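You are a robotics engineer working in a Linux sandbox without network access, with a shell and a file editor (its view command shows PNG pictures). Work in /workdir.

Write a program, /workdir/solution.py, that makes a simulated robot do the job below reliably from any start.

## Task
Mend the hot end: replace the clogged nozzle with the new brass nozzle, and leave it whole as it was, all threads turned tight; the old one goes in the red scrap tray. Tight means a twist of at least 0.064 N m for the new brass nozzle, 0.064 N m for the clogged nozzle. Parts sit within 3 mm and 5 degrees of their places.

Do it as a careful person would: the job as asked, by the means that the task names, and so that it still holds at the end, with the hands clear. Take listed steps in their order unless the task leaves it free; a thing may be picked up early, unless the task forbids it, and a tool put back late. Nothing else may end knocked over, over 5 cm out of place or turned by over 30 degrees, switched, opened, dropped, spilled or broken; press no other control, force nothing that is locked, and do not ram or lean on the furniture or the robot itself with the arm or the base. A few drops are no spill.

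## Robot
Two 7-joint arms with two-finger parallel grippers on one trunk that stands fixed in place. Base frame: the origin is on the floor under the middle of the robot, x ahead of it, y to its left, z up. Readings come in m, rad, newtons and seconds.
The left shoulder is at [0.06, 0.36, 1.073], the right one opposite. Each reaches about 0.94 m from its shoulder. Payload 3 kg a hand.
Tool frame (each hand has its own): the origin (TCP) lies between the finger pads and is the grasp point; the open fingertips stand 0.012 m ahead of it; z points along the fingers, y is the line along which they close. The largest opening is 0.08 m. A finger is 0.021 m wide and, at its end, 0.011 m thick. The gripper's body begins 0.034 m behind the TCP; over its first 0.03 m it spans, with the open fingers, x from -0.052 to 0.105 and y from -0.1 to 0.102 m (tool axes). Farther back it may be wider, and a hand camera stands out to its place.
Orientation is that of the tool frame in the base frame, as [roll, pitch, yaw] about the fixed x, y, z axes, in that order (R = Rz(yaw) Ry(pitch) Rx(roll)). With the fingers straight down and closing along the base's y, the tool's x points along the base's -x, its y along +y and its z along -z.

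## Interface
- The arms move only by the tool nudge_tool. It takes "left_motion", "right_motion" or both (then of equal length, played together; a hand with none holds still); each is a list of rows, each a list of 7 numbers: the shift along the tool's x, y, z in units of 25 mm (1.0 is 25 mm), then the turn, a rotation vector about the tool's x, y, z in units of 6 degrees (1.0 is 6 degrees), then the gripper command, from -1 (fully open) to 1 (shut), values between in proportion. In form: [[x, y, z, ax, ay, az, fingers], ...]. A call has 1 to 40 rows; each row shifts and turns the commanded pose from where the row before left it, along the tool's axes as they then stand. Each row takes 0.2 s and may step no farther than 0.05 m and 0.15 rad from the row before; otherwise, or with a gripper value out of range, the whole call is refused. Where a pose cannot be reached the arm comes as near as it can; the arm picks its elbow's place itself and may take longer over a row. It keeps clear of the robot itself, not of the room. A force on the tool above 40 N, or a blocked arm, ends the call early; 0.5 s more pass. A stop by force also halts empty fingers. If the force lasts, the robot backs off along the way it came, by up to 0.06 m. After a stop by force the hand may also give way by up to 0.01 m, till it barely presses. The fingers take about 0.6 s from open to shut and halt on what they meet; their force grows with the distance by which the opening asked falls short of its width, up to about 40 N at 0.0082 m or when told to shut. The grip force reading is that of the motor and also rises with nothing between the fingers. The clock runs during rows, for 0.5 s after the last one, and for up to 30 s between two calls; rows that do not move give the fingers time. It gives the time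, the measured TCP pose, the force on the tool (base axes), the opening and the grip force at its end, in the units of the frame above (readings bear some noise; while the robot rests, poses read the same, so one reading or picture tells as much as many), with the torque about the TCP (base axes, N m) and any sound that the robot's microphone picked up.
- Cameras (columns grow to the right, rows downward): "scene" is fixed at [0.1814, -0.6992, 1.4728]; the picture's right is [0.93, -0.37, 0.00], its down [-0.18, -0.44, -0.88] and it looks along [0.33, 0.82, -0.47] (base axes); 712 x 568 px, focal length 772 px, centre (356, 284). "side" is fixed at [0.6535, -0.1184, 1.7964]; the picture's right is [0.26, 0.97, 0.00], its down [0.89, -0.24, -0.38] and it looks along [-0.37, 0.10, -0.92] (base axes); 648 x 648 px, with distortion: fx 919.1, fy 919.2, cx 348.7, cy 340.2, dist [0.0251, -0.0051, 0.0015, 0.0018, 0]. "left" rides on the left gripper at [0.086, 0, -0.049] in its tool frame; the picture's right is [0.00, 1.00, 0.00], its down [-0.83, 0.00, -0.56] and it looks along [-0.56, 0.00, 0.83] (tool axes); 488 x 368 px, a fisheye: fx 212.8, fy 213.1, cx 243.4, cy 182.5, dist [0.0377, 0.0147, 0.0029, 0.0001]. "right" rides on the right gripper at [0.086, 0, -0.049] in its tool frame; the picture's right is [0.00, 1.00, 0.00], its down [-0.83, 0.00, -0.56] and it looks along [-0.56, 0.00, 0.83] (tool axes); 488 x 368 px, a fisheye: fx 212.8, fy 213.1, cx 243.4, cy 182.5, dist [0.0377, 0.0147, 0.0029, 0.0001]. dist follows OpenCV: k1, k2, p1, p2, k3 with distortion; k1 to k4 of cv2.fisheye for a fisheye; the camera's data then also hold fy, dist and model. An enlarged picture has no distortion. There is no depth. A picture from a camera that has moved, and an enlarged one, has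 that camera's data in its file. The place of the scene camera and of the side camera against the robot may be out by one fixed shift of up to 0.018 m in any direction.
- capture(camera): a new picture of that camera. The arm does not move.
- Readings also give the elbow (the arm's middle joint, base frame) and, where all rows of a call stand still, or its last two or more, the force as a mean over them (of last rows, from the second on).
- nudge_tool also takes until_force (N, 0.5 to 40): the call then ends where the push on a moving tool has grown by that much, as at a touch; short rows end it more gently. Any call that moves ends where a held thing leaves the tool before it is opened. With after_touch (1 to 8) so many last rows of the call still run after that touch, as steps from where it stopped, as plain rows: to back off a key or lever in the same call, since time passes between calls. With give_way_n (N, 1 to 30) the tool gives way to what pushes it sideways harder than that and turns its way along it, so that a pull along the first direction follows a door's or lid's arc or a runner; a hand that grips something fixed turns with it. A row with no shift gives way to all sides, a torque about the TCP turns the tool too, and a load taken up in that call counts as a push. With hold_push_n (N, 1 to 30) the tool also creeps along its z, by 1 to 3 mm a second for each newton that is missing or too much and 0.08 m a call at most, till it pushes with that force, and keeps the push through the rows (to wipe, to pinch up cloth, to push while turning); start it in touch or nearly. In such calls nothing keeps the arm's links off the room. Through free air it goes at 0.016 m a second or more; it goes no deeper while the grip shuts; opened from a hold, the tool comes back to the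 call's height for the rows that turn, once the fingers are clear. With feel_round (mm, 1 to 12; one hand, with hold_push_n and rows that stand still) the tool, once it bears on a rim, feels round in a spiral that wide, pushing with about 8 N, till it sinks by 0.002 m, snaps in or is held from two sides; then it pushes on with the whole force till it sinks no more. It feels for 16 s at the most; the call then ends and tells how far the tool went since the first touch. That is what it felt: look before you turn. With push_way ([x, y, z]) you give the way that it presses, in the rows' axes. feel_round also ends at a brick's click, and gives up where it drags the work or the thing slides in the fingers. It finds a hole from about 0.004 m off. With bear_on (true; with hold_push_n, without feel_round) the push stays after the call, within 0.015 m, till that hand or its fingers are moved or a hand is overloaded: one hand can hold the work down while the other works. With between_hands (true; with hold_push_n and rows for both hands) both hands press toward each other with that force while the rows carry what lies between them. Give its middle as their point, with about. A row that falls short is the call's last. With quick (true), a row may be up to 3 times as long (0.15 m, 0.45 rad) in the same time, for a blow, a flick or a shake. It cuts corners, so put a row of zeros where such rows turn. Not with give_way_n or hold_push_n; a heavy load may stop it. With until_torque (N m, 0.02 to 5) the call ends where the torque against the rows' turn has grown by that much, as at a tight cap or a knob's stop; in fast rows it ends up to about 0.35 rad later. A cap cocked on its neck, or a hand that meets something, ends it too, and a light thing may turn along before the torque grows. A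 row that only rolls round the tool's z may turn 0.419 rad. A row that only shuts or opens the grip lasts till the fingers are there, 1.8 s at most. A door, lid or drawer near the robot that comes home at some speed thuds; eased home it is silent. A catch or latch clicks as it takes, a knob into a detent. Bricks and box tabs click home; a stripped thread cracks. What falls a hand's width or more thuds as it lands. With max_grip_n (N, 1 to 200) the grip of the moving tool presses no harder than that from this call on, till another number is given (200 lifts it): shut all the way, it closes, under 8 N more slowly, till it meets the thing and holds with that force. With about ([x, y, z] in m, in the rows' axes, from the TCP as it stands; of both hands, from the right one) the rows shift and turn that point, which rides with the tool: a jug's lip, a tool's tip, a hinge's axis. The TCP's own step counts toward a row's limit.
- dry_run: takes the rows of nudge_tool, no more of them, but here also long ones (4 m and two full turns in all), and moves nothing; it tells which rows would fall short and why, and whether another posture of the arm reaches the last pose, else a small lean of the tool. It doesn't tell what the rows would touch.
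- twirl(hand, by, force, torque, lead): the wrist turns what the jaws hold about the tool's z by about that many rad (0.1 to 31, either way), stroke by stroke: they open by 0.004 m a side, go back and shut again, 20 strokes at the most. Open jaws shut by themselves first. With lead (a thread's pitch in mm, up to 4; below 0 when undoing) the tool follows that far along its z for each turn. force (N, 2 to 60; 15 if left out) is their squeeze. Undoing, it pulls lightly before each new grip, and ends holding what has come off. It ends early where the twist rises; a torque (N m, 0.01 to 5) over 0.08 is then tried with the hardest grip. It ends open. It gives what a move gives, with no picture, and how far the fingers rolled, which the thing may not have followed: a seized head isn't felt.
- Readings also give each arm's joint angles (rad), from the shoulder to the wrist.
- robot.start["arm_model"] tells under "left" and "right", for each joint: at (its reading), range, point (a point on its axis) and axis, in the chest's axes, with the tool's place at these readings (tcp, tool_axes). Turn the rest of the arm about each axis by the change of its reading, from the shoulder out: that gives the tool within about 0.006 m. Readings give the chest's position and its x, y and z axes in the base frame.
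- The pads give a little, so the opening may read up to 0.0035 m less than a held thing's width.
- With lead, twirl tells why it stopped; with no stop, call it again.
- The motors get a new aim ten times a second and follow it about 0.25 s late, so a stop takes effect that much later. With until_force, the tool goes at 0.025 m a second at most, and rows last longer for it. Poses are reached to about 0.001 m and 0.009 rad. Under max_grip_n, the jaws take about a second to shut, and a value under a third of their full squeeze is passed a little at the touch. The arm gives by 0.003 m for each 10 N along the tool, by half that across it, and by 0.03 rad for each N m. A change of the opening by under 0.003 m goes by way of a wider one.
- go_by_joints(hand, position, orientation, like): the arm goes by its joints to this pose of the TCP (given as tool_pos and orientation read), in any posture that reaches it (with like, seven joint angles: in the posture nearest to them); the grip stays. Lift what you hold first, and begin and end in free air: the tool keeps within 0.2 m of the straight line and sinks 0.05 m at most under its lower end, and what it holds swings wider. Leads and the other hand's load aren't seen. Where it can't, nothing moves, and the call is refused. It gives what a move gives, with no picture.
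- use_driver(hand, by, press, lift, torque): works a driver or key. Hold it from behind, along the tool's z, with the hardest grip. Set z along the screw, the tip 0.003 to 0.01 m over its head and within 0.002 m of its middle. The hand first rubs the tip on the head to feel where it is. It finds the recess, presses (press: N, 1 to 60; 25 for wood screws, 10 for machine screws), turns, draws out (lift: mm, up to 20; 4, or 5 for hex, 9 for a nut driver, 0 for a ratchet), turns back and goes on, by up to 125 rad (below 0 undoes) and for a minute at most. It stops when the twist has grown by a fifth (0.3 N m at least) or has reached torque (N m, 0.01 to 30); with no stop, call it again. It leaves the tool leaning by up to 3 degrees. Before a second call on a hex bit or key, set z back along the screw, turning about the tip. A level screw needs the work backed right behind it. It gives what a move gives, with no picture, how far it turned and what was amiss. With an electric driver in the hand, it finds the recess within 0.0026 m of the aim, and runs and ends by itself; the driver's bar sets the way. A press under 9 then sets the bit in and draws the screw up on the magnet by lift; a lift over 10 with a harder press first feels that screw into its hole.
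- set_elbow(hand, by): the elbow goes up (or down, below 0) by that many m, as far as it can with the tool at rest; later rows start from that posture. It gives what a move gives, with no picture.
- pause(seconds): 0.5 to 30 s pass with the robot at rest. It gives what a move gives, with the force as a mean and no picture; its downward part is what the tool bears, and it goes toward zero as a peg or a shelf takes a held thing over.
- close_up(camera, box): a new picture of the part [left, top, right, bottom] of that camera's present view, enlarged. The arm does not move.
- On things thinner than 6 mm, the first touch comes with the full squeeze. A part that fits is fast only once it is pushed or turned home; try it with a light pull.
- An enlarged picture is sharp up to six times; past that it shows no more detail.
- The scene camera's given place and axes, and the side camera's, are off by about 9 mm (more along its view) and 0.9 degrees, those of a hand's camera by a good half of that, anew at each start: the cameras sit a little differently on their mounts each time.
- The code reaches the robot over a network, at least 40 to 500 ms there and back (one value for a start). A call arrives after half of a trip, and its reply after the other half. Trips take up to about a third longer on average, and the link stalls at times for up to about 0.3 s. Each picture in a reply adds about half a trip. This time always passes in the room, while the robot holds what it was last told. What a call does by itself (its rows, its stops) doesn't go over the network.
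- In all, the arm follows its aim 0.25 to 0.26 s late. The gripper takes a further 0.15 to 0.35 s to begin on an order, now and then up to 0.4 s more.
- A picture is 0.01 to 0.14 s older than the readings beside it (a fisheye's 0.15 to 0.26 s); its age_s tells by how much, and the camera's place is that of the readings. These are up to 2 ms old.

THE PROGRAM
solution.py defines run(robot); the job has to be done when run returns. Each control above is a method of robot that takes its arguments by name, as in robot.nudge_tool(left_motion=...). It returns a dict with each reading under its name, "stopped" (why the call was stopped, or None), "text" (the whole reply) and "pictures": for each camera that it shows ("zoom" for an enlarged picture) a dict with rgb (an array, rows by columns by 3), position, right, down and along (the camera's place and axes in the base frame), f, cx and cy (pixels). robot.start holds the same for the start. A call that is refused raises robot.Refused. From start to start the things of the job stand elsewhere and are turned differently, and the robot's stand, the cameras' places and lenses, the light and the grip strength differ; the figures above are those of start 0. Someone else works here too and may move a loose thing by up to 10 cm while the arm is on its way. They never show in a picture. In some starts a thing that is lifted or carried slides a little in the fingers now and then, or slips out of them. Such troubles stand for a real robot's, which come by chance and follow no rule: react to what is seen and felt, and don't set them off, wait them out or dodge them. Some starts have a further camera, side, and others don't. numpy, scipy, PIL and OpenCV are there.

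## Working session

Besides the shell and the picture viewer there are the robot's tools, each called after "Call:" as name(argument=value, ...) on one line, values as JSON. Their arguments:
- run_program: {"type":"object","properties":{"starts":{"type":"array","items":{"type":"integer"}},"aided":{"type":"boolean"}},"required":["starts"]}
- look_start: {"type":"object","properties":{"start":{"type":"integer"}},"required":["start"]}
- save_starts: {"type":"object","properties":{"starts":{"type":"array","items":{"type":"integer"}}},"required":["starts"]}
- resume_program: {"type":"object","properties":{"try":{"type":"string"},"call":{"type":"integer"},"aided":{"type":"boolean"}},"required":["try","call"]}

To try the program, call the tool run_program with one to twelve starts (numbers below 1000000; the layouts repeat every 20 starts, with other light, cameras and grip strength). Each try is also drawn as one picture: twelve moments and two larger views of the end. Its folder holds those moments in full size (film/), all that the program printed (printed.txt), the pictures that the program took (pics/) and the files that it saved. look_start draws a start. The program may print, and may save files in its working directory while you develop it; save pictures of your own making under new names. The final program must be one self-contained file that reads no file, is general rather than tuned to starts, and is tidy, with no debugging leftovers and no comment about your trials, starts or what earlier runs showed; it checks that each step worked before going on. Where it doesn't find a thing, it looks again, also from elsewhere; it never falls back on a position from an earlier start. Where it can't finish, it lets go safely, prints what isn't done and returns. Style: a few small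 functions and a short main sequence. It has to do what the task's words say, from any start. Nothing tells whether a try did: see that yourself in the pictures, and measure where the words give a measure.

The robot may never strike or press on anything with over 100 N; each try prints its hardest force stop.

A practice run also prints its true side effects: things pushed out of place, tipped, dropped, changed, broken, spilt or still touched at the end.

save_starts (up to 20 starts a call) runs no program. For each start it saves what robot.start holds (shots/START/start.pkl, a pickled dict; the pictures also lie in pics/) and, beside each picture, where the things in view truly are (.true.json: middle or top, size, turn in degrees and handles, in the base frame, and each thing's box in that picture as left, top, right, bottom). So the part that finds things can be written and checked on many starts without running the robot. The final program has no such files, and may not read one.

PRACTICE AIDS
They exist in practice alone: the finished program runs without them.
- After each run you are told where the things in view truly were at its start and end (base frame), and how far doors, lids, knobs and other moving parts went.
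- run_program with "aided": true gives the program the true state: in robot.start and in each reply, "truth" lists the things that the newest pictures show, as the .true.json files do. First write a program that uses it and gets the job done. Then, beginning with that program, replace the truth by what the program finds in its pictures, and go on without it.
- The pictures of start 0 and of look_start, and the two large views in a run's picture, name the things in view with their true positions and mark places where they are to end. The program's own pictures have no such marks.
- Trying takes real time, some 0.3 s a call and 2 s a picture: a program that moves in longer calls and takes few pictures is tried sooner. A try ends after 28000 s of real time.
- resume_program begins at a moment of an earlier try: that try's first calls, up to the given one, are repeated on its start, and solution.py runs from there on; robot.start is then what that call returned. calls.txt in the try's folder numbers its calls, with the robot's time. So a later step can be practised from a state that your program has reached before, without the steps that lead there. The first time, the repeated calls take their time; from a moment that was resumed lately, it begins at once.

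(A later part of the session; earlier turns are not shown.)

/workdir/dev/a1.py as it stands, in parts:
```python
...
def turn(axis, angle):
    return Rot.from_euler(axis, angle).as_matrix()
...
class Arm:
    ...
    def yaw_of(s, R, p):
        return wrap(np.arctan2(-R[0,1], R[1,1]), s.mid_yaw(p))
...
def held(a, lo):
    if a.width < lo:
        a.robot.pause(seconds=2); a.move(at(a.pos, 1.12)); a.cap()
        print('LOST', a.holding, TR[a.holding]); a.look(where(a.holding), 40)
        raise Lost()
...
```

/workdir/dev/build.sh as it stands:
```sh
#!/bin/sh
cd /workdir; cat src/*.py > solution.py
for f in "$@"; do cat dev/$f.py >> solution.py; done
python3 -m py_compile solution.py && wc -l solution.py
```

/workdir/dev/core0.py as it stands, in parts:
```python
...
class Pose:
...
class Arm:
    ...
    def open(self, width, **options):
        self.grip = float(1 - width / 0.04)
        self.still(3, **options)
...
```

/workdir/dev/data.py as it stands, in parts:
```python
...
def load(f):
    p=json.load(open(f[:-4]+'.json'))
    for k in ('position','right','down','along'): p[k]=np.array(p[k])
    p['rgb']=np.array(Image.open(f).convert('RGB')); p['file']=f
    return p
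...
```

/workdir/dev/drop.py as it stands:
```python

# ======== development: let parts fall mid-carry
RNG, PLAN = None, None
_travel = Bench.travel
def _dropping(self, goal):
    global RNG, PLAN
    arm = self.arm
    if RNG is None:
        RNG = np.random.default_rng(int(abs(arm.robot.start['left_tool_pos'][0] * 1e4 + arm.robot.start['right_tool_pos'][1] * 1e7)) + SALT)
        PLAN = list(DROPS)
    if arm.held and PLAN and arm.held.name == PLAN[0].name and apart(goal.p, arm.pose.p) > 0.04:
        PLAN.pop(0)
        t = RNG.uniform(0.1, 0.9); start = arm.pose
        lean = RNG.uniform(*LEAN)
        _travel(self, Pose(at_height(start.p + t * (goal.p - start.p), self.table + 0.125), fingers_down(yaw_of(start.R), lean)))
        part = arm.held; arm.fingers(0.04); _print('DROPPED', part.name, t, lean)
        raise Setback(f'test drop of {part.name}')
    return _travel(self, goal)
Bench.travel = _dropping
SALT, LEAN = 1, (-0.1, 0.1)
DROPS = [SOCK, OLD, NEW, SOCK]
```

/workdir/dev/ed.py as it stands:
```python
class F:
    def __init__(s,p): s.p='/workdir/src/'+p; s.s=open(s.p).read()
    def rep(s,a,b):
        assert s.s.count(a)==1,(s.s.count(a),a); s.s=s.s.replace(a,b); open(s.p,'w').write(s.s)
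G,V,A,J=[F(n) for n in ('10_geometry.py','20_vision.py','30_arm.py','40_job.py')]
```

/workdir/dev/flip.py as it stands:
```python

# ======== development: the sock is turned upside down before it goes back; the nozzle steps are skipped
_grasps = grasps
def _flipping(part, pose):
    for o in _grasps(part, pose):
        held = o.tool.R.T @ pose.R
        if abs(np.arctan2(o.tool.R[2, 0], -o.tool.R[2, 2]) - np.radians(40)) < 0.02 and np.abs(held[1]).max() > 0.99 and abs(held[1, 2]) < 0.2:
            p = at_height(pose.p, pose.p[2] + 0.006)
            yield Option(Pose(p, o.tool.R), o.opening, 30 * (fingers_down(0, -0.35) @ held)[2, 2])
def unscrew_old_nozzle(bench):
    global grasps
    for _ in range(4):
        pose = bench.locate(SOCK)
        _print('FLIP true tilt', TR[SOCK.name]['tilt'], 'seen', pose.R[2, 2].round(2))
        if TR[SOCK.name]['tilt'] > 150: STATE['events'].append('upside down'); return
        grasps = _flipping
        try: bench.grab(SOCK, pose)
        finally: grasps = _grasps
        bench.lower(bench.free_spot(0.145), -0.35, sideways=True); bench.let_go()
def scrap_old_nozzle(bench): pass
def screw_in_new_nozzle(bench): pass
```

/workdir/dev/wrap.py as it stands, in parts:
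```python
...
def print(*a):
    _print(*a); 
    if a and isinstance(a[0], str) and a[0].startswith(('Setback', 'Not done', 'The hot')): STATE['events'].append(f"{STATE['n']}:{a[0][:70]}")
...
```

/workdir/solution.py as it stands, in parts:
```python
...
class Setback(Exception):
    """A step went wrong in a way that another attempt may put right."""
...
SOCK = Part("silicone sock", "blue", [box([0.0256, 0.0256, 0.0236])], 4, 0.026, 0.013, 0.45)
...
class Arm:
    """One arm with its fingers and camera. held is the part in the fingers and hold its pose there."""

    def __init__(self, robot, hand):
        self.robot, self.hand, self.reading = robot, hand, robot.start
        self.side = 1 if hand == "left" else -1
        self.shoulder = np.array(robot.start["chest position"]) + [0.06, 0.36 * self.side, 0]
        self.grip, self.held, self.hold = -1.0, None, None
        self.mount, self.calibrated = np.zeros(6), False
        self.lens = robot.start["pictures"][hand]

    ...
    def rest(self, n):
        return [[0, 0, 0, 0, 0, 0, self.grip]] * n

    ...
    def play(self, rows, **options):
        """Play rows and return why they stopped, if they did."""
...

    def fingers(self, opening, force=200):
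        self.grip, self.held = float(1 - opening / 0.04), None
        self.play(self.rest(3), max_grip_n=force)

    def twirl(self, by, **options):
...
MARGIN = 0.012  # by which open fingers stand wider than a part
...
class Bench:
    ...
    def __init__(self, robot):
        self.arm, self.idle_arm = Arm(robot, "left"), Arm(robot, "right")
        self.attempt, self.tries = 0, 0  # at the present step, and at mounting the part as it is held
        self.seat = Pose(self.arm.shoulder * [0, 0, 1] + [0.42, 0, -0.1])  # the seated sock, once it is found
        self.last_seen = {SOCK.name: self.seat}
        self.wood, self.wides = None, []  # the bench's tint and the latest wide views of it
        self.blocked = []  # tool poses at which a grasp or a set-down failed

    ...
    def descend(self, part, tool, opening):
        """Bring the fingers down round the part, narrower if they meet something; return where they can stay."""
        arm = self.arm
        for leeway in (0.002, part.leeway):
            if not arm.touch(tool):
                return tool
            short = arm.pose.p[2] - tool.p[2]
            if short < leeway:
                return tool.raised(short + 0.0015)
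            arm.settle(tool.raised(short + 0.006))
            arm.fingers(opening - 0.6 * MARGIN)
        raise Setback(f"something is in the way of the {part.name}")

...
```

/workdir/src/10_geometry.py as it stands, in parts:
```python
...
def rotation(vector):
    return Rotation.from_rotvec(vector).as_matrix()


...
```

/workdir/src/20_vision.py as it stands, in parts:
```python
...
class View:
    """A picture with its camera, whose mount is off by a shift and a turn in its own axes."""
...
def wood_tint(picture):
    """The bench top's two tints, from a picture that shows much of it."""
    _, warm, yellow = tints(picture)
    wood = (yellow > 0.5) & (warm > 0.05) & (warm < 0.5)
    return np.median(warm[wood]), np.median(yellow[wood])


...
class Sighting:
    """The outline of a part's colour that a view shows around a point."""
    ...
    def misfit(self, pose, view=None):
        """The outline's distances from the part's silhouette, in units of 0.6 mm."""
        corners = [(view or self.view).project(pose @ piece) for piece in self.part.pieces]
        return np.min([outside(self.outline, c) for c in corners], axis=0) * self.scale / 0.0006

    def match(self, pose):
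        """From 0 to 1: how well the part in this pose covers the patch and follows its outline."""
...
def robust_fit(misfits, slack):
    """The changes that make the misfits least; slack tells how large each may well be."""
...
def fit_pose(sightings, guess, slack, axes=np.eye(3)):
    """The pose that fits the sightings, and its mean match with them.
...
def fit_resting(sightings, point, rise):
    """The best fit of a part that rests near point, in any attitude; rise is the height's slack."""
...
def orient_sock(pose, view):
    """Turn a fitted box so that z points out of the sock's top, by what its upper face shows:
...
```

```bash
cd /workdir; python3 - <<'E'
import glob,cv2,numpy as np
fs=sorted(glob.glob('runs/043_start154/pics/*_zoom.png'))
print(len(fs)); print([f.split('/')[-1][:3] for f in fs])
sel=fs[4:13]+fs[-11:]
ims=[cv2.putText(cv2.resize(cv2.imread(f),(300,300),interpolation=cv2.INTER_AREA),f.split('/')[-1][:3],(4,18),0,0.6,(255,255,255),2) for f in sel]
while len(ims)%5: ims.append(np.zeros_like(ims[0]))
cv2.imwrite('m.png',np.vstack([np.hstack(ims[i:i+5]) for i in range(0,len(ims),5)]))
E
```

```text
43
['006', '009', '013', '019', '022', '025', '027', '030', '032', '035', '037', '040', '042', '051', '055', '070', '090', '093', '096', '099', '106', '108', '113', '126', '136', '144', '147', '149', '152', '159', '163', '165', '168', '175', '178', '185', '187', '191', '197', '201', '207', '216', '222']
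```

View /workdir/m.png

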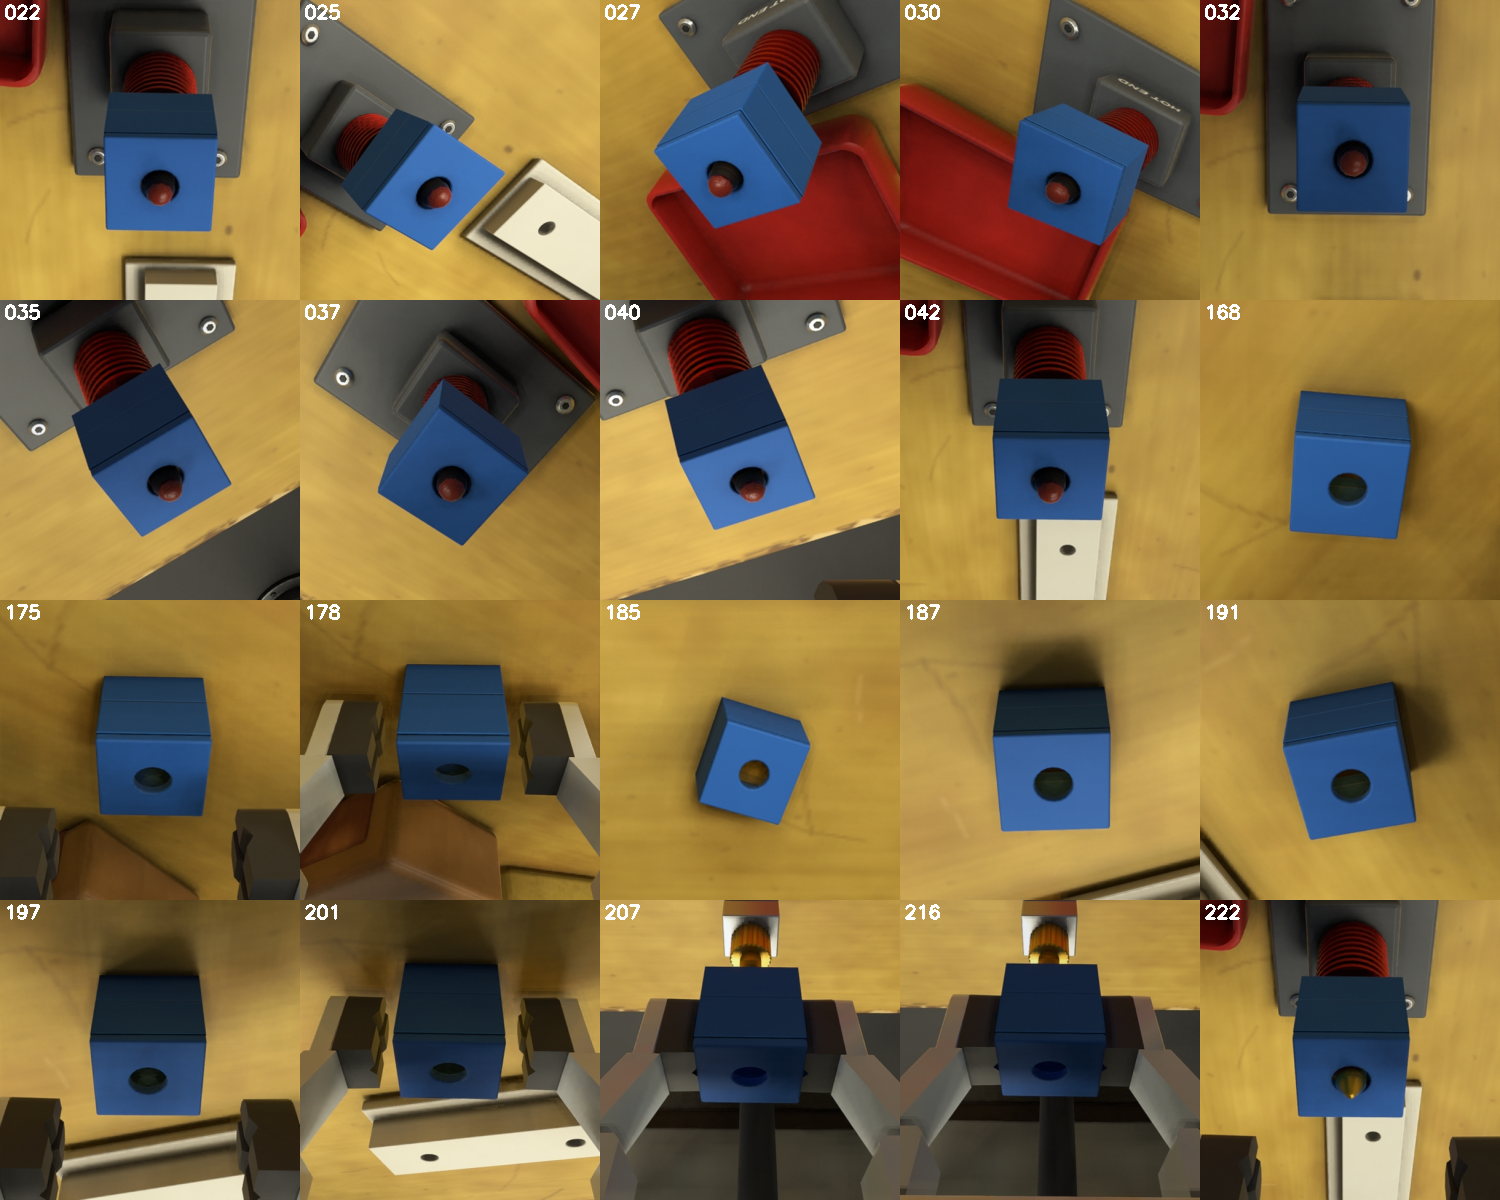

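```bash
cd /workdir; grep -a -l "sock slipped" runs/*/printed.txt | tr '\n' ' '; echo; cat dev/ed.py; grep -n "last_seen\|\.held\b" src/*.py dev/wrap.py dev/drop.py dev/flip.py dev/shift.py | cut -c1-170
```

```text
runs/021_start6/printed.txt runs/026_start33/printed.txt runs/027_start45/printed.txt runs/029_start115/printed.txt runs/029_start118/printed.txt runs/030_start125/printed.txt runs/030_start127/printed.txt runs/032_start45/printed.txt runs/040_start60/printed.txt runs/041_start72/printed.txt runs/042_start93/printed.txt runs/043_start154/printed.txt 
class F:
    def __init__(s,p): s.p='/workdir/src/'+p; s.s=open(s.p).read()
    def rep(s,a,b):
        assert s.s.count(a)==1,(s.s.count(a),a); s.s=s.s.replace(a,b); open(s.p,'w').write(s.s)
G,V,A,J=[F(n) for n in ('10_geometry.py','20_vision.py','30_arm.py','40_job.py')]
src/30_arm.py:36:        self.grip, self.held, self.hold = -1.0, None, None
src/30_arm.py:92:            if self.held and self.width < EMPTY:
src/30_arm.py:93:                part, self.held = self.held, None
src/30_arm.py:124:        self.grip, self.held = float(1 - opening / 0.04), None
src/40_job.py:65:        self.last_seen = {SOCK.name: self.seat}
src/40_job.py:80:        points = np.vstack([hand_points(0.04)] + ([points_of(arm.held, arm.hold)] if arm.held else []))
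src/40_job.py:93:        height = self.table + (0.13 if self.arm.held else 0.25)
src/40_job.py:122:        self.last_seen[part.name] = spun_like(part, pose, self.last_seen.get(part.name, pose).R)
src/40_job.py:123:        return self.last_seen[part.name]
src/40_job.py:127:        near = self.last_seen.get(part.name, self.arm.pose).p
src/40_job.py:267:        self.arm.held, self.arm.hold = part, spun_like(part, Pose(seen.p * [1, 0, 1], R), seen.R)
src/40_job.py:268:        self.last_seen.pop(part.name, None)
src/40_job.py:275:        pose = fit_pose([self.sight(arm.held, pose.p)], pose, slack + [0, 0, 0], turn("z", yaw_of(tool.R)))[0]
src/40_job.py:283:        arm, part = self.arm, self.arm.held
src/40_job.py:299:        self.last_seen[arm.held.name] = arm.pose @ arm.hold
src/40_job.py:307:        arm, part = self.arm, self.arm.held
src/40_job.py:349:    if not bench.arm.held:
src/40_job.py:392:    tray = bench.spot(TRAY) if bench.attempt else bench.last_seen[TRAY.name]
src/40_job.py:393:    if not bench.arm.held:
src/40_job.py:402:    if not in_tray(bench.last_seen[OLD.name].p, bench.spot(TRAY)):
src/40_job.py:434:    if not arm.held:
src/40_job.py:438:    if arm.held:
src/40_job.py:445:    if not arm.held:
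src/40_job.py:458:    if bench.arm.held:
dev/wrap.py:21:                INDEX.append(dict(call=STATE['n'], why=[f.name for f in traceback.extract_stack()[-6:-1]], mount=arm.mount.tolist(), held=arm.held and arm.
dev/wrap.py:22:                                  hold=arm.held and [arm.hold.p.tolist(), arm.hold.R.tolist()], tool=[arm.pose.p.tolist(), arm.pose.R.tolist()],
dev/wrap.py:29:                if arm and arm.held and arm.held.name in TR:
dev/wrap.py:30:                    t = TR[arm.held.name]; h = f" hold {(arm.hold.p*1000).round(1)} true {((np.array(t['centre'])-p)@R*1000).round(1)} tilt {t['tilt']}"
dev/drop.py:11:    if arm.held and PLAN and arm.held.name == PLAN[0].name and apart(goal.p, arm.pose.p) > 0.04:
dev/drop.py:16:        part = arm.held; arm.fingers(0.04); _print('DROPPED', part.name, t, lean)
dev/shift.py:22:        bench.travel(tool); arm.fingers(0.03); bench.last_seen[NEW.name] = pose; _print('SHIFTED to', p)
```

```bash
cd /workdir/dev; python3 - <<'E'
from ed import *
A.rep('''    def __init__(self, robot, hand):
        self.robot, self.hand, self.reading = robot, hand, robot.start
''','''    def __init__(self, robot, hand, last_seen):
        self.robot, self.hand, self.reading, self.last_seen = robot, hand, robot.start, last_seen
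''')
A.rep('''                part, self.held = self.held, None
                raise Setback(f"the {part.name} slipped out of the fingers")
''','''                raise Setback(f"the {self.release().name} slipped out of the fingers")
''')
A.rep('''    def fingers(self, opening, force=200):
        self.grip, self.held = float(1 - opening / 0.04), None
        self.play(self.rest(3), max_grip_n=force)
''','''    def release(self):
        """Note where, and which way round, the held part leaves the fingers; return the part."""
        part, self.held = self.held, None
        if part:
            self.last_seen[part.name] = self.pose @ self.hold
        return part

    def fingers(self, opening, force=200):
        self.release()
        self.grip = float(1 - opening / 0.04)
        self.play(self.rest(3), max_grip_n=force)
''')
J.rep('''        self.arm, self.idle_arm = Arm(robot, "left"), Arm(robot, "right")
''','''        self.last_seen = {}  # the poses of the parts, by name
        self.arm, self.idle_arm = Arm(robot, "left", self.last_seen), Arm(robot, "right", self.last_seen)
''')
J.rep('''        self.last_seen = {SOCK.name: self.seat}
''','''        self.last_seen[SOCK.name] = self.seat
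''')
J.rep('''        self.last_seen.pop(part.name, None)
''','')
J.rep('''        arm = self.arm
        self.last_seen[arm.held.name] = arm.pose @ arm.hold
        arm.fingers(arm.width + MARGIN)
''','''        self.arm.fingers(self.arm.width + MARGIN)
''')
E
cd ..; dev/build.sh; diff cand_043.py solution.py; grep -n "Arm(\|Arm\.__init__\|Bench.__init__" dev/*.py
```

```text
967 solution.py
354,355c354,355
<     def __init__(self, robot, hand):
<         self.robot, self.hand, self.reading = robot, hand, robot.start
---
>     def __init__(self, robot, hand, last_seen):
>         self.robot, self.hand, self.reading, self.last_seen = robot, hand, robot.start, last_seen
415,416c415
<                 part, self.held = self.held, None
<                 raise Setback(f"the {part.name} slipped out of the fingers")
---
>                 raise Setback(f"the {self.release().name} slipped out of the fingers")
444a444,450
>     def release(self):
>         """Note where, and which way round, the held part leaves the fingers; return the part."""
>         part, self.held = self.held, None
>         if part:
>             self.last_seen[part.name] = self.pose @ self.hold
>         return part
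> 
446c452,453
<         self.grip, self.held = float(1 - opening / 0.04), None
---
>         self.release()
>         self.grip = float(1 - opening / 0.04)
533c540,541
<         self.arm, self.idle_arm = Arm(robot, "left"), Arm(robot, "right")
---
>         self.last_seen = {}  # the poses of the parts, by name
>         self.arm, self.idle_arm = Arm(robot, "left", self.last_seen), Arm(robot, "right", self.last_seen)
536c544
<         self.last_seen = {SOCK.name: self.seat}
---
>         self.last_seen[SOCK.name] = self.seat
739d746
<         self.last_seen.pop(part.name, None)
769,771c776
<         arm = self.arm
<         self.last_seen[arm.held.name] = arm.pose @ arm.hold
<         arm.fingers(arm.width + MARGIN)
---
>         self.arm.fingers(self.arm.width + MARGIN)
dev/a1.py:122:    b = Arm(robot, 'right' if hand == 'left' else 'left')
dev/a1.py:124:    a = Arm(robot, hand); a.last = b.last
dev/p1.py:11:    a = Arm(robot, 'left')
dev/p10.py:3:    a = Arm(robot, 'left'); a.grip = 1.0
dev/p11.py:4:    a = Arm(robot, 'left'); n = 'new brass nozzle'
dev/p12.py:4:    a = Arm(robot, 'left'); b = Arm(robot, 'right'); a.log = b.log = lambda t: None
dev/p13.py:21:    b = Arm(robot, 'right' if hand == 'left' else 'left')
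dev/p13.py:23:    a = Arm(robot, hand); a.reading = b.reading
dev/p2.py:2:    a = Arm(robot, 'left')
dev/p3.py:2:    a = Arm(robot, 'left'); a.grip = 1.0
dev/p4.py:2:    a = Arm(robot, 'left')
dev/p5.py:2:    a = Arm(robot, 'left'); a.grip = 1.0
dev/p6.py:7:    a = Arm(robot, 'left'); a.grip = 1-2*0.022/0.08
dev/p7.py:2:    a = Arm(robot, 'left'); a.grip = 1-2*0.022/0.08
dev/p8.py:2:    a = Arm(robot, 'left'); a.grip = 1-2*0.03/0.08
dev/p8.py:25:    b = Arm(robot, 'right'); b.last = a.last
dev/p9.py:2:    a = Arm(robot, 'left'); a.grip = 1.0
```

Call:
run_program(starts=[154,125,127,115])

```text
start 154: the program ran to its end; ended at 507 s after 158 calls; force stops 0; side effects: none; picture: runs/044_start154/film.png
truly, at the start (base frame, m): new brass nozzle middle [0.477, 0.008, 0.913], turned 126.0 degrees; silicone sock middle [0.335, 0.01, 0.972], turned -90.0 degrees; clogged nozzle middle [0.335, 0.01, 0.976], turned -90.0 degrees; scrap top [0.407, -0.039, 0.904], turned -95.0 degrees; sanding block middle [0.535, 0.215, 0.914], turned -18.0 degrees; sponge middle [0.56, 0.325, 0.916]; printed test pin middle [0.67, 0.185, 0.925], turned -90.0 degrees; printed fit gauge middle [0.7, 0.25, 0.914], turned -70.0 degrees; printed box cover middle [0.54, 0.09, 0.907], turned -99.0 degrees; filament end middle [0.5, 0.385, 0.901], turned -90.0 degrees; peeled brim middle [0.635, 0.076, 0.9], turned 40.0 degrees; bed glue tin middle [0.72, 0.36, 0.91], turned -114.0 degrees; red scrap tray middle [0.407, -0.039, 0.911], turned -95.0 degrees; nozzle holder middle [0.325, 0.145, 0.907], turned -90.0 degrees; glue tin lid middle [0.79, 0.3, 0.904], turned -90.0 degrees; soaking tub middle [0.81, 0.13, 0.938], turned -90.0 degrees
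truly, at the end (base frame, m): new brass nozzle middle [0.335, 0.01, 0.976], turned 53.0 degrees; silicone sock middle [0.335, 0.01, 0.972], turned -90.0 degrees; clogged nozzle middle [0.406, -0.04, 0.917], turned -41.0 degrees; scrap top [0.407, -0.039, 0.904], turned -95.0 degrees; spare build plate middle [0.59, 0.49, 0.902], turned -83.0 degrees
The hot end is mended.

start 125: the program ran to its end; ended at 508 s after 155 calls; force stops 0; side effects: none; picture: runs/044_start125/film.png
truly, at the start (base frame, m): new brass nozzle middle [0.522, 0.294, 0.913], turned -108.0 degrees; silicone sock middle [0.435, 0.11, 0.972], turned -90.0 degrees; clogged nozzle middle [0.435, 0.11, 0.976], turned -90.0 degrees; scrap top [0.435, -0.04, 0.904], turned -90.0 degrees; red scrap tray middle [0.435, -0.04, 0.911], turned -90.0 degrees; nozzle holder middle [0.425, 0.245, 0.907], turned -90.0 degrees; sanding block middle [0.635, 0.315, 0.914], turned -18.0 degrees; sponge middle [0.66, 0.425, 0.916]; filament end middle [0.6, 0.485, 0.901], turned -90.0 degrees; printed box cover middle [0.64, 0.19, 0.907], turned -99.0 degrees
truly, at the end (base frame, m): new brass nozzle middle [0.435, 0.11, 0.976], turned -57.0 degrees; silicone sock middle [0.435, 0.11, 0.972], turned -90.0 degrees; clogged nozzle middle [0.439, -0.041, 0.917], turned 47.0 degrees; scrap top [0.435, -0.04, 0.904], turned -90.0 degrees; filament end middle [0.6, 0.485, 0.901], turned -90.0 degrees
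The hot end is mended.

start 127: the program ran to its end; ended at 832 s after 380 calls; force stops 0; side effects: none; picture: runs/044_start127/film.png
truly, at the start (base frame, m): new brass nozzle middle [0.252, 0.036, 0.913], turned -136.0 degrees; silicone sock middle [0.335, 0.06, 0.972], turned -90.0 degrees; clogged nozzle middle [0.335, 0.06, 0.976], turned -90.0 degrees; scrap top [0.335, -0.09, 0.904], turned -90.0 degrees; sanding block middle [0.535, 0.265, 0.914], turned -18.0 degrees; sponge middle [0.56, 0.375, 0.916]; printed box cover middle [0.54, 0.14, 0.907], turned -99.0 degrees; printed test pin middle [0.67, 0.235, 0.925], turned -90.0 degrees; nozzle holder middle [0.325, 0.195, 0.907], turned -90.0 degrees; filament end middle [0.5, 0.435, 0.901], turned -90.0 degrees; printed fit gauge middle [0.7, 0.3, 0.914], turned -70.0 degrees; peeled brim middle [0.635, 0.126, 0.9], turned 40.0 degrees; bed glue tin middle [0.72, 0.41, 0.91], turned -114.0 degrees; spare build plate middle [0.59, 0.54, 0.902], turned -83.0 degrees; red scrap tray middle [0.335, -0.09, 0.911], turned -90.0 degrees; sample tray middle [0.76, -0.04, 0.914], turned -90.0 degrees
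truly, at the end (base frame, m): new brass nozzle middle [0.272, 0.128, 0.907], turned 169.0 degrees; silicone sock middle [0.372, 0.105, 0.916], turned -163.0 degrees; clogged nozzle middle [0.339, -0.09, 0.917], turned -37.0 degrees; scrap top [0.335, -0.09, 0.904], turned -90.0 degrees; spare build plate middle [0.59, 0.54, 0.902], turned -83.0 degrees; sponge middle [0.56, 0.375, 0.916]
Setback: the silicone sock slipped out of the fingers
Setback: the new brass nozzle has moved
Setback: the new brass nozzle is for the other arm to reach
Setback: the views of the sock disagree
Setback: the views of the sock disagree
Setback: the views of the sock disagree
Setback: the views of the sock disagree
Setback: the views of the sock disagree
Setback: the views of the sock disagree
Setback: the views of the sock disagree
Setback: the views of the sock disagree
Setback: the views of the sock disagree
Setback: the views of the sock disagree
Setback: the views of the sock disagree
Setback: the views of the sock disagree
Setback: the views of the sock disagree
Not done: screw in new nozzle, put sock back

start 115: the program ran to its end; ended at 570 s after 169 calls; force stops 0; side effects: none; picture: runs/044_start115/film.png
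truly, at the start (base frame, m): new brass nozzle middle [0.342, 0.28, 0.913], turned 140.0 degrees; silicone sock middle [0.385, 0.06, 0.972], turned -90.0 degrees; clogged nozzle middle [0.385, 0.06, 0.976], turned -90.0 degrees; scrap top [0.473, 0.084, 0.904], turned -4.0 degrees; nozzle holder middle [0.375, 0.195, 0.907], turned -90.0 degrees; sanding block middle [0.585, 0.265, 0.914], turned -18.0 degrees; sponge middle [0.61, 0.375, 0.916]; filament end middle [0.55, 0.435, 0.901], turned -90.0 degrees; sample tray middle [0.81, -0.04, 0.914], turned -90.0 degrees; red scrap tray middle [0.473, 0.084, 0.911], turned -4.0 degrees; printed box cover middle [0.59, 0.14, 0.907], turned -99.0 degrees; peeled brim middle [0.685, 0.126, 0.9], turned 40.0 degrees
truly, at the end (base frame, m): new brass nozzle middle [0.385, 0.06, 0.976], turned -142.0 degrees; silicone sock middle [0.385, 0.06, 0.972], turned -90.0 degrees; clogged nozzle middle [0.473, 0.084, 0.917], turned -15.0 degrees; scrap top [0.473, 0.084, 0.904], turned -4.0 degrees; filament end middle [0.55, 0.435, 0.901], turned -90.0 degrees; spare build plate middle [0.64, 0.54, 0.902], turned -83.0 degrees
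Setback: the new brass nozzle has moved
The hot end is mended.
```

```bash
cd /workdir; python3 - <<'E'
import glob,cv2,numpy as np
fs=sorted(glob.glob('runs/044_start127/pics/*_zoom.png'))
print(len(fs)); print([f.split('/')[-1][:3] for f in fs])
sel=fs[14:44]
ims=[cv2.putText(cv2.resize(cv2.imread(f),(250,250),interpolation=cv2.INTER_AREA),f.split('/')[-1][:3],(4,18),0,0.6,(255,255,255),2) for f in sel]
while len(ims)%6: ims.append(np.zeros_like(ims[0]))
cv2.imwrite('m.png',np.vstack([np.hstack(ims[i:i+6]) for i in range(0,len(ims),6)]))
E
```

```text
160
['006', '009', '010', '011', '012', '014', '017', '021', '024', '027', '029', '032', '034', '037', '039', '042', '044', '047', '055', '057', '069', '071', '075', '079', '103', '107', '109', '112', '118', '122', '128', '130', '132', '135', '137', '139', '141', '143', '145', '148', '151', '153', '155', '157', '159', '162', '164', '166', '168', '170', '173', '176', '178', '180', '182', '184', '186', '188', '191', '193', '196', '198', '200', '202', '204', '207', '209', '211', '213', '215', '218', '220', '223', '225', '227', '229', '231', '233', '235', '237', '241', '243', '245', '247', '249', '251', '253', '255', '258', '260', '263', '265', '267', '269', '271', '273', '276', '278', '280', '282', '285', '287', '289', '291', '293', '296', '298', '300', '302', '304', '307', '309', '311', '313', '316', '318', '320', '322', '324', '326', '329', '331', '333', '335', '338', '340', '342', '344', '346', '348', '351', '353', '355', '357', '360', '362', '364', '366', '368', '370', '373', '375', '377', '379', '381', '384', '386', '388', '390', '392', '395', '397', '399', '401', '403', '405', '408', '410', '412', '414']
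```

View /workdir/m.png

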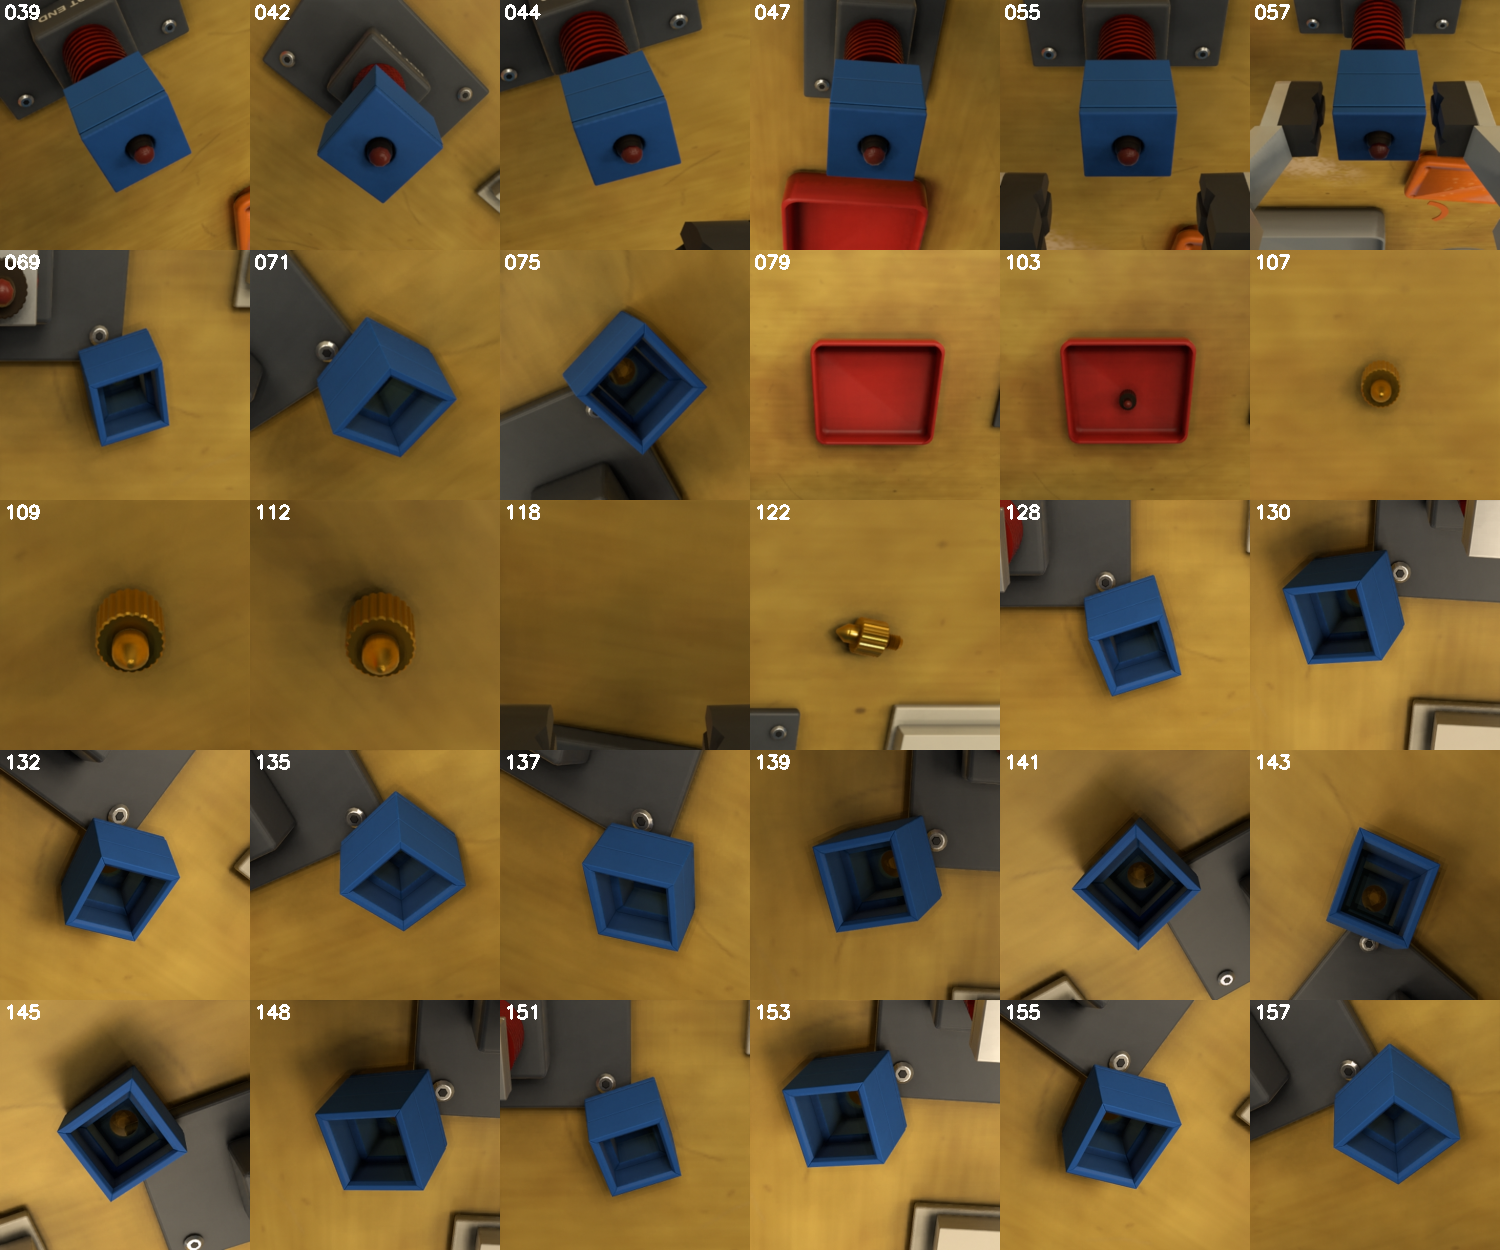

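```bash
cd /workdir; cat runs/044_start127/pics/130_zoom.json | head -c 700; echo; ls runs/044_start127/pics | sed -n '1,400p' | grep -v json | tr '\n' ' ' | head -c 1500; echo; cat dev/synth.py; ls dev; cat dev/drop.py dev/flip.py dev/shift.py
```

```text
{"position": [0.3697, 0.0182, 1.1211], "right": [-0.9978, -0.0652, -0.0005], "down": [-0.0541, 0.8261, 0.5609], "along": [-0.0362, 0.5598, -0.8278], "f": 1341.1, "cx": 253.0, "cy": 490.9, "age_s": 0.225}
000_left.png 000_right.png 000_scene.png 000_side.png 005_left.png 006_zoom.png 008_left.png 009_zoom.png 010_zoom.png 011_zoom.png 012_zoom.png 014_zoom.png 016_left.png 017_zoom.png 020_left.png 021_zoom.png 023_left.png 024_zoom.png 027_zoom.png 029_zoom.png 032_zoom.png 034_zoom.png 037_zoom.png 039_zoom.png 042_zoom.png 044_zoom.png 047_zoom.png 049_left.png 055_zoom.png 057_zoom.png 065_left.png 068_left.png 069_zoom.png 071_zoom.png 072_left.png 075_zoom.png 076_left.png 078_left.png 079_zoom.png 098_left.png 102_left.png 103_zoom.png 106_left.png 107_zoom.png 109_zoom.png 110_left.png 112_zoom.png 113_left.png 118_zoom.png 121_left.png 122_zoom.png 127_right.png 128_zoom.png 130_zoom.png 132_zoom.png 135_zoom.png 137_zoom.png 139_zoom.png 141_zoom.png 143_zoom.png 145_zoom.png 148_zoom.png 150_right.png 151_zoom.png 153_zoom.png 155_zoom.png 157_zoom.png 159_zoom.png 162_zoom.png 164_zoom.png 166_zoom.png 168_zoom.png 170_zoom.png 172_right.png 173_zoom.png 176_zoom.png 178_zoom.png 180_zoom.png 182_zoom.png 184_zoom.png 186_zoom.png 188_zoom.png 191_zoom.png 193_zoom.png 195_right.png 196_zoom.png 198_zoom.png 200_zoom.png 202_zoom.png 204_zoom.png 207_zoom.png 209_zoom.png 211_zoom.png 213_zoom.png 215_zoom.png 217_right.png 218_zoom.png 220_zoom.png 223_zoom.png 225_zoom.png 227_zoom.png 229_zoom.png 231_zoom.png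 233_zoom.png 235_zoom.png 237_zoom.png 240_right.png 241_zoom.png 243_zoom.png 245_zoom.png 247_zoom.png 249_zoom.png 251_zoom.png 253_zoom.png 255_zoom.p
# calibration against a drawn sock, with large mount errors
import glob,pickle,time,sys
exec(''.join(open(f).read() for f in sorted(glob.glob('/workdir/src/*.py'))))
start=pickle.load(open('/workdir/shots/0/start.pkl','rb'))
class Fake:
    def __init__(s,err,sock): s.start=start; s.err=err; s.sock=sock
    def draw(s,pic,shape):
        pic=dict(pic,rgb=np.zeros((*shape,3),np.uint8)); pic['rgb'][:]=(190,150,60)
        h=hull_of(View(pic,s.err).project(points_of(SOCK,s.sock)))
        cv2.fillConvexPoly(pic['rgb'],np.round(h*16).astype(np.int32),(40,90,190),cv2.LINE_8,4); return pic
    def cam(s):
        c=s.arm.pose@CAMERA; return dict(s.arm.lens,position=c.p,**dict(zip(('right','down','along'),c.R.T)))
    def capture(s,camera): return {'pictures':{camera:s.draw(s.cam(),(368,488))}}
    def close_up(s,camera,box):
        v=View(s.cam(),np.zeros(6)); pts=[]
        for u in ((box[0],box[1]),(box[2],box[1]),(box[0],box[3]),(box[2],box[3])):
            q=(np.array(u)-v.centre)/v.f; r=np.linalg.norm(q)+1e-9; a=r
            for _ in range(6): a=r/np.polyval(v.fisheye,a*a)
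            pts.append(q/r*np.tan(a))
        pts=np.array(pts); lo=np.array([pts[[0,2],0].mean(),pts[[0,1],1].mean()]); hi=np.array([pts[[1,3],0].mean(),pts[[2,3],1].mean()]); f=480/(hi-lo).max()
        return {'pictures':{'zoom':s.draw(dict(position=v.pose.p,right=v.pose.R[:,0],down=v.pose.R[:,1],along=v.pose.R[:,2],f=f,cx=-lo[0]*f,cy=-lo[1]*f),tuple(((hi-lo)*f).astype(int)[::-1]))}}
def move(self,goal,stride=1):
    self.reading=dict(self.reading,**{self.hand+'_tool_pos':goal.p,self.hand+'_orientation':Rotation.from_matrix(goal.R).as_euler('xyz')})
Arm.move=move

from multiprocessing import Pool
def trial(k):
    rng=np.random.default_rng(k); err=rng.normal(size=6)*[0.007,0.007,0.012,0.012,0.012,0.012]
    sock=Pose([rng.uniform(0.28,0.49),rng.uniform(-0.09,0.11),0.972]); rob=Fake(err,sock); b=Bench(rob); rob.arm=b.arm; t=time.process_time()
    try:
        b.seat=b.spot(SOCK,rise=0.05); p=b.calibrate(); return np.linalg.norm(p.p-sock.p)*1000,np.linalg.norm(err[:3])*1000,time.process_time()-t,''
    except Setback as e: return 99,np.linalg.norm(err[:3])*1000,0,str(e)
cv2.setNumThreads(1)
r=[trial(k) for k in range(int(sys.argv[1]))]
print('error mm: median %.2f max %.2f'%(np.median([x[0] for x in r]),max(x[0] for x in r)),'largest mount %.0f'%max(x[1] for x in r),'cpu %.1f'%np.mean([x[2] for x in r]))
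print([(round(x[0],1),round(x[1]),x[3]) for x in r if x[0]>1])

a1.py
askew.py
base.py
base2.py
build.sh
cal.pkl
core0.py
data.py
drop.py
ed.py
flip.py
lib.py
log.sh
mont.py
p1.py
p10.py
p11.py
p12.py
p13.py
p2.py
p3.py
p4.py
p5.py
p6.py
p7.py
p8.py
p9.py
shift.py
show.py
show2.py
spots.py
spots2.py
synth.py
t1.py
t10.py
t11.py
t12.py
t13.py
t2.py
t3.py
t4.py
t5.py
t6.py
t7.py
t8.py
t9.py
v1.py
wrap.py

# ======== development: let parts fall mid-carry
RNG, PLAN = None, None
_travel = Bench.travel
def _dropping(self, goal):
    global RNG, PLAN
    arm = self.arm
    if RNG is None:
        RNG = np.random.default_rng(int(abs(arm.robot.start['left_tool_pos'][0] * 1e4 + arm.robot.start['right_tool_pos'][1] * 1e7)) + SALT)
        PLAN = list(DROPS)
    if arm.held and PLAN and arm.held.name == PLAN[0].name and apart(goal.p, arm.pose.p) > 0.04:
        PLAN.pop(0)
        t = RNG.uniform(0.1, 0.9); start = arm.pose
        lean = RNG.uniform(*LEAN)
        _travel(self, Pose(at_height(start.p + t * (goal.p - start.p), self.table + 0.125), fingers_down(yaw_of(start.R), lean)))
        part = arm.held; arm.fingers(0.04); _print('DROPPED', part.name, t, lean)
        raise Setback(f'test drop of {part.name}')
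    return _travel(self, goal)
Bench.travel = _dropping
SALT, LEAN = 1, (-0.1, 0.1)
DROPS = [SOCK, OLD, NEW, SOCK]

# ======== development: the sock is turned upside down before it goes back; the nozzle steps are skipped
_grasps = grasps
def _flipping(part, pose):
    for o in _grasps(part, pose):
        held = o.tool.R.T @ pose.R
        if abs(np.arctan2(o.tool.R[2, 0], -o.tool.R[2, 2]) - np.radians(40)) < 0.02 and np.abs(held[1]).max() > 0.99 and abs(held[1, 2]) < 0.2:
            p = at_height(pose.p, pose.p[2] + 0.006)
            yield Option(Pose(p, o.tool.R), o.opening, 30 * (fingers_down(0, -0.35) @ held)[2, 2])
def unscrew_old_nozzle(bench):
    global grasps
    for _ in range(4):
        pose = bench.locate(SOCK)
        _print('FLIP true tilt', TR[SOCK.name]['tilt'], 'seen', pose.R[2, 2].round(2))
        if TR[SOCK.name]['tilt'] > 150: STATE['events'].append('upside down'); return
        grasps = _flipping
        try: bench.grab(SOCK, pose)
        finally: grasps = _grasps
        bench.lower(bench.free_spot(0.145), -0.35, sideways=True); bench.let_go()
def scrap_old_nozzle(bench): pass
def screw_in_new_nozzle(bench): pass

# ======== development: the new nozzle is toppled at a random free spot before it is needed
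def _clear(p, r):
    for t in TR.values():
        if t['name'] in (NEW.name, OLD.name, 'scrap') or 'size' not in t or 'centre' not in t: continue
        d = np.abs((p - t['centre']) @ turn('z', np.radians(t.get('yaw', 0))))[:2] - np.array(t['size'][:2]) / 2
        if np.linalg.norm(np.maximum(d, 0)) < r: return False
    return True
_screw, DONE = screw_in_new_nozzle, []
def screw_in_new_nozzle(bench):
    arm = bench.arm
    if not DONE:
        rng = np.random.default_rng(int(abs(arm.robot.start['left_tool_pos'][0] * 1e4 + arm.robot.start['right_tool_pos'][1] * 1e7)) + SALT)
        pose = bench.locate(NEW); bench.grab(NEW, pose); DONE.append(1)
        for _ in range(3000):
            a = rng.uniform(0, 7); p = at_height(pose.p + rng.uniform(0.03, 0.3 if FAR else 0.1) * np.array([np.cos(a), np.sin(a), 0]), bench.table + 0.037)
            d = np.abs(p - bench.seat.p)
            if not _clear(p, ROOM) or (d[0] < 0.03 + ROOM and d[1] < 0.045 + ROOM) or d[0] > 0.06 and p[0] < bench.seat.p[0] and d[0] > 0.09: continue
            if FAR and (arm.strain(p) < 0.23 or arm.strain(p) > 0.26 or bench.idle_arm.strain(p) > 0.22): continue
            tool = Pose(p, fingers_down(rng.uniform(0, 7), rng.uniform(0.4, 0.6)))
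            if hand_gap(tool, 0.03, bench.seat @ BLOCK_AND_SINK) > 0.004 and arm.reaches(tool): break
        bench.travel(tool); arm.fingers(0.03); bench.last_seen[NEW.name] = pose; _print('SHIFTED to', p)
    _screw(bench)
SALT, ROOM, FAR = 0, 0.024, True
```

```bash
cd /workdir; cat > dev/t14.py <<'E'
import glob,json,time,sys
exec(''.join(open(f).read() for f in sorted(glob.glob('/workdir/src/*.py'))))
np.set_printoptions(precision=4,suppress=True)
D='/workdir/runs/044_start127/pics/'
def pic(n):
    f=glob.glob(D+'%03d_*.png'%n)[0]; return dict(json.load(open(f[:-3]+'json')),rgb=cv2.imread(f)[...,::-1])
def fm(sightings, guess, mount, tilt):
    def pose(d): return Pose(guess.p + d[:3], rotation(d[3:6]) @ guess.R)
    d = robust_fit(lambda d: [s.misfit(pose(d), View(s.view.picture, mount + d[6:])) for s in sightings],
                   [0.02] * 3 + [tilt,tilt,0.3] + [0.004] * 3 + [0.007] * 3)
    return pose(d), mount + d[6:]
def cal(ns,wide,first,tilt,p0):
    wood=wood_tint(pic(wide)); mount=np.zeros(6); S=[]
    rough,m=fit_resting([Sighting(View(pic(first),mount),SOCK,p0,wood)],p0,0.02); pose=Pose(rough.p,turn('z',yaw_of(rough.R)))
    for n in ns:
        S.append(Sighting(View(pic(n),mount),SOCK,pose.p,wood)); pose,mount=fm(S,pose,mount,tilt)
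    for s in S: s.view=View(s.view.picture,mount)
    print('tilt slack',tilt,'rough',round(m,2),pose.p,'tilt',np.degrees(np.arccos(pose.R[2,2])).round(1),mount,np.round([s.match(pose) for s in S],2))
    return mount,pose
for tilt in (0,0.05,0.2):
    cal([130,132,135,137,139,141,143,145,148],127,128,tilt,np.array([0.372,0.105,0.912]))
    cal([153,155,157,159,162,164,166,168,170],150,151,tilt,np.array([0.372,0.105,0.912]))
    mount,_=cal([27,29,32,34,37,39,42,44,47],23,24,tilt,np.array([0.335,0.06,0.972]))
mount,_=cal([27,29,32,34,37,39,42,44,47],23,24,0,np.array([0.335,0.06,0.972]))
wood=wood_tint(pic(68)); p=np.array([0.372,0.105,0.912])
S=[Sighting(View(pic(n),mount),SOCK,p,wood) for n in (71,75)]
pose,m=fit_resting(S,p,0.01); print('resting',pose.p,np.degrees(np.arccos(pose.R[2,2])),m, orient_sock(pose,S[0].view).R[:,2])
for t in (0.05,0.1,0.2):
    q,m=fit_pose(S,pose,[0.003]*3+[t,t,0.2]); print(t,q.p,np.degrees(np.arccos(q.R[2,2])),m,orient_sock(q,S[0].view).R[:,2])
E
python3 dev/t14.py
```

```text
tilt slack 0 rough 0.46 [0.3744 0.1058 0.914 ] tilt 0.0 [-0.0003  0.0035  0.003   0.0107  0.0118 -0.0034] [0.3  0.27 0.36 0.39 0.36 0.37 0.79 0.34 0.31]
tilt slack 0 rough 0.49 [0.3743 0.1059 0.9142] tilt 0.0 [-0.0004  0.0039  0.0028  0.0126  0.0114 -0.0016] [0.31 0.27 0.35 0.38 0.36 0.36 0.82 0.3  0.34]
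tilt slack 0 rough 0.94 [0.3355 0.0594 0.9718] tilt 0.0 [-0.      0.0024 -0.0018 -0.0003  0.001  -0.0001] [0.92 0.88 0.9  0.83 0.84 0.93 0.91 0.93 0.95]
tilt slack 0.05 rough 0.46 [0.3728 0.1052 0.9155] tilt 20.6 [-0.0001  0.0043  0.0023  0.0124  0.0079  0.0037] [0.78 0.77 0.97 0.92 0.79 0.71 0.87 0.48 0.78]
tilt slack 0.05 rough 0.49 [0.3727 0.1052 0.9155] tilt 20.8 [-0.0001  0.004   0.0022  0.0109  0.0073  0.0051] [0.75 0.77 0.97 0.9  0.78 0.69 0.86 0.47 0.92]
tilt slack 0.05 rough 0.94 [0.3355 0.0594 0.9718] tilt 0.7 [-0.0001  0.0025 -0.0018  0.0002  0.0013  0.0003] [0.93 0.89 0.9  0.87 0.85 0.93 0.94 0.9  0.95]
tilt slack 0.2 rough 0.46 [0.3728 0.1052 0.9155] tilt 20.6 [-0.0001  0.0043  0.0023  0.0124  0.0079  0.0038] [0.78 0.78 0.97 0.92 0.79 0.71 0.88 0.48 0.78]
tilt slack 0.2 rough 0.49 [0.3727 0.1052 0.9154] tilt 20.8 [-0.0001  0.004   0.0022  0.011   0.0074  0.0052] [0.75 0.78 0.97 0.9  0.78 0.69 0.86 0.48 0.92]
tilt slack 0.2 rough 0.94 [0.3355 0.0594 0.9718] tilt 0.7 [-0.0001  0.0025 -0.0018  0.0002  0.0013  0.0003] [0.93 0.89 0.9  0.87 0.85 0.93 0.94 0.9  0.95]
tilt slack 0 rough 0.94 [0.3355 0.0594 0.9718] tilt 0.0 [-0.      0.0024 -0.0018 -0.0003  0.001  -0.0001] [0.92 0.88 0.9  0.83 0.84 0.93 0.91 0.93 0.95]
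resting [0.3721 0.1047 0.9165] 0.6071463570528337 0.439928656882127 [-0.0098 -0.0041 -0.9999]
0.05 [0.3732 0.1045 0.9151] 17.869575258514974 0.875112791222523 [-0.2926 -0.0923 -0.9518]
0.1 [0.373  0.1046 0.9156] 19.981353061064116 0.9330322970875202 [-0.3252 -0.105  -0.9398]
0.2 [0.373  0.1046 0.9156] 20.380866236577006 0.9362527814865693 [-0.3314 -0.107  -0.9374]
```

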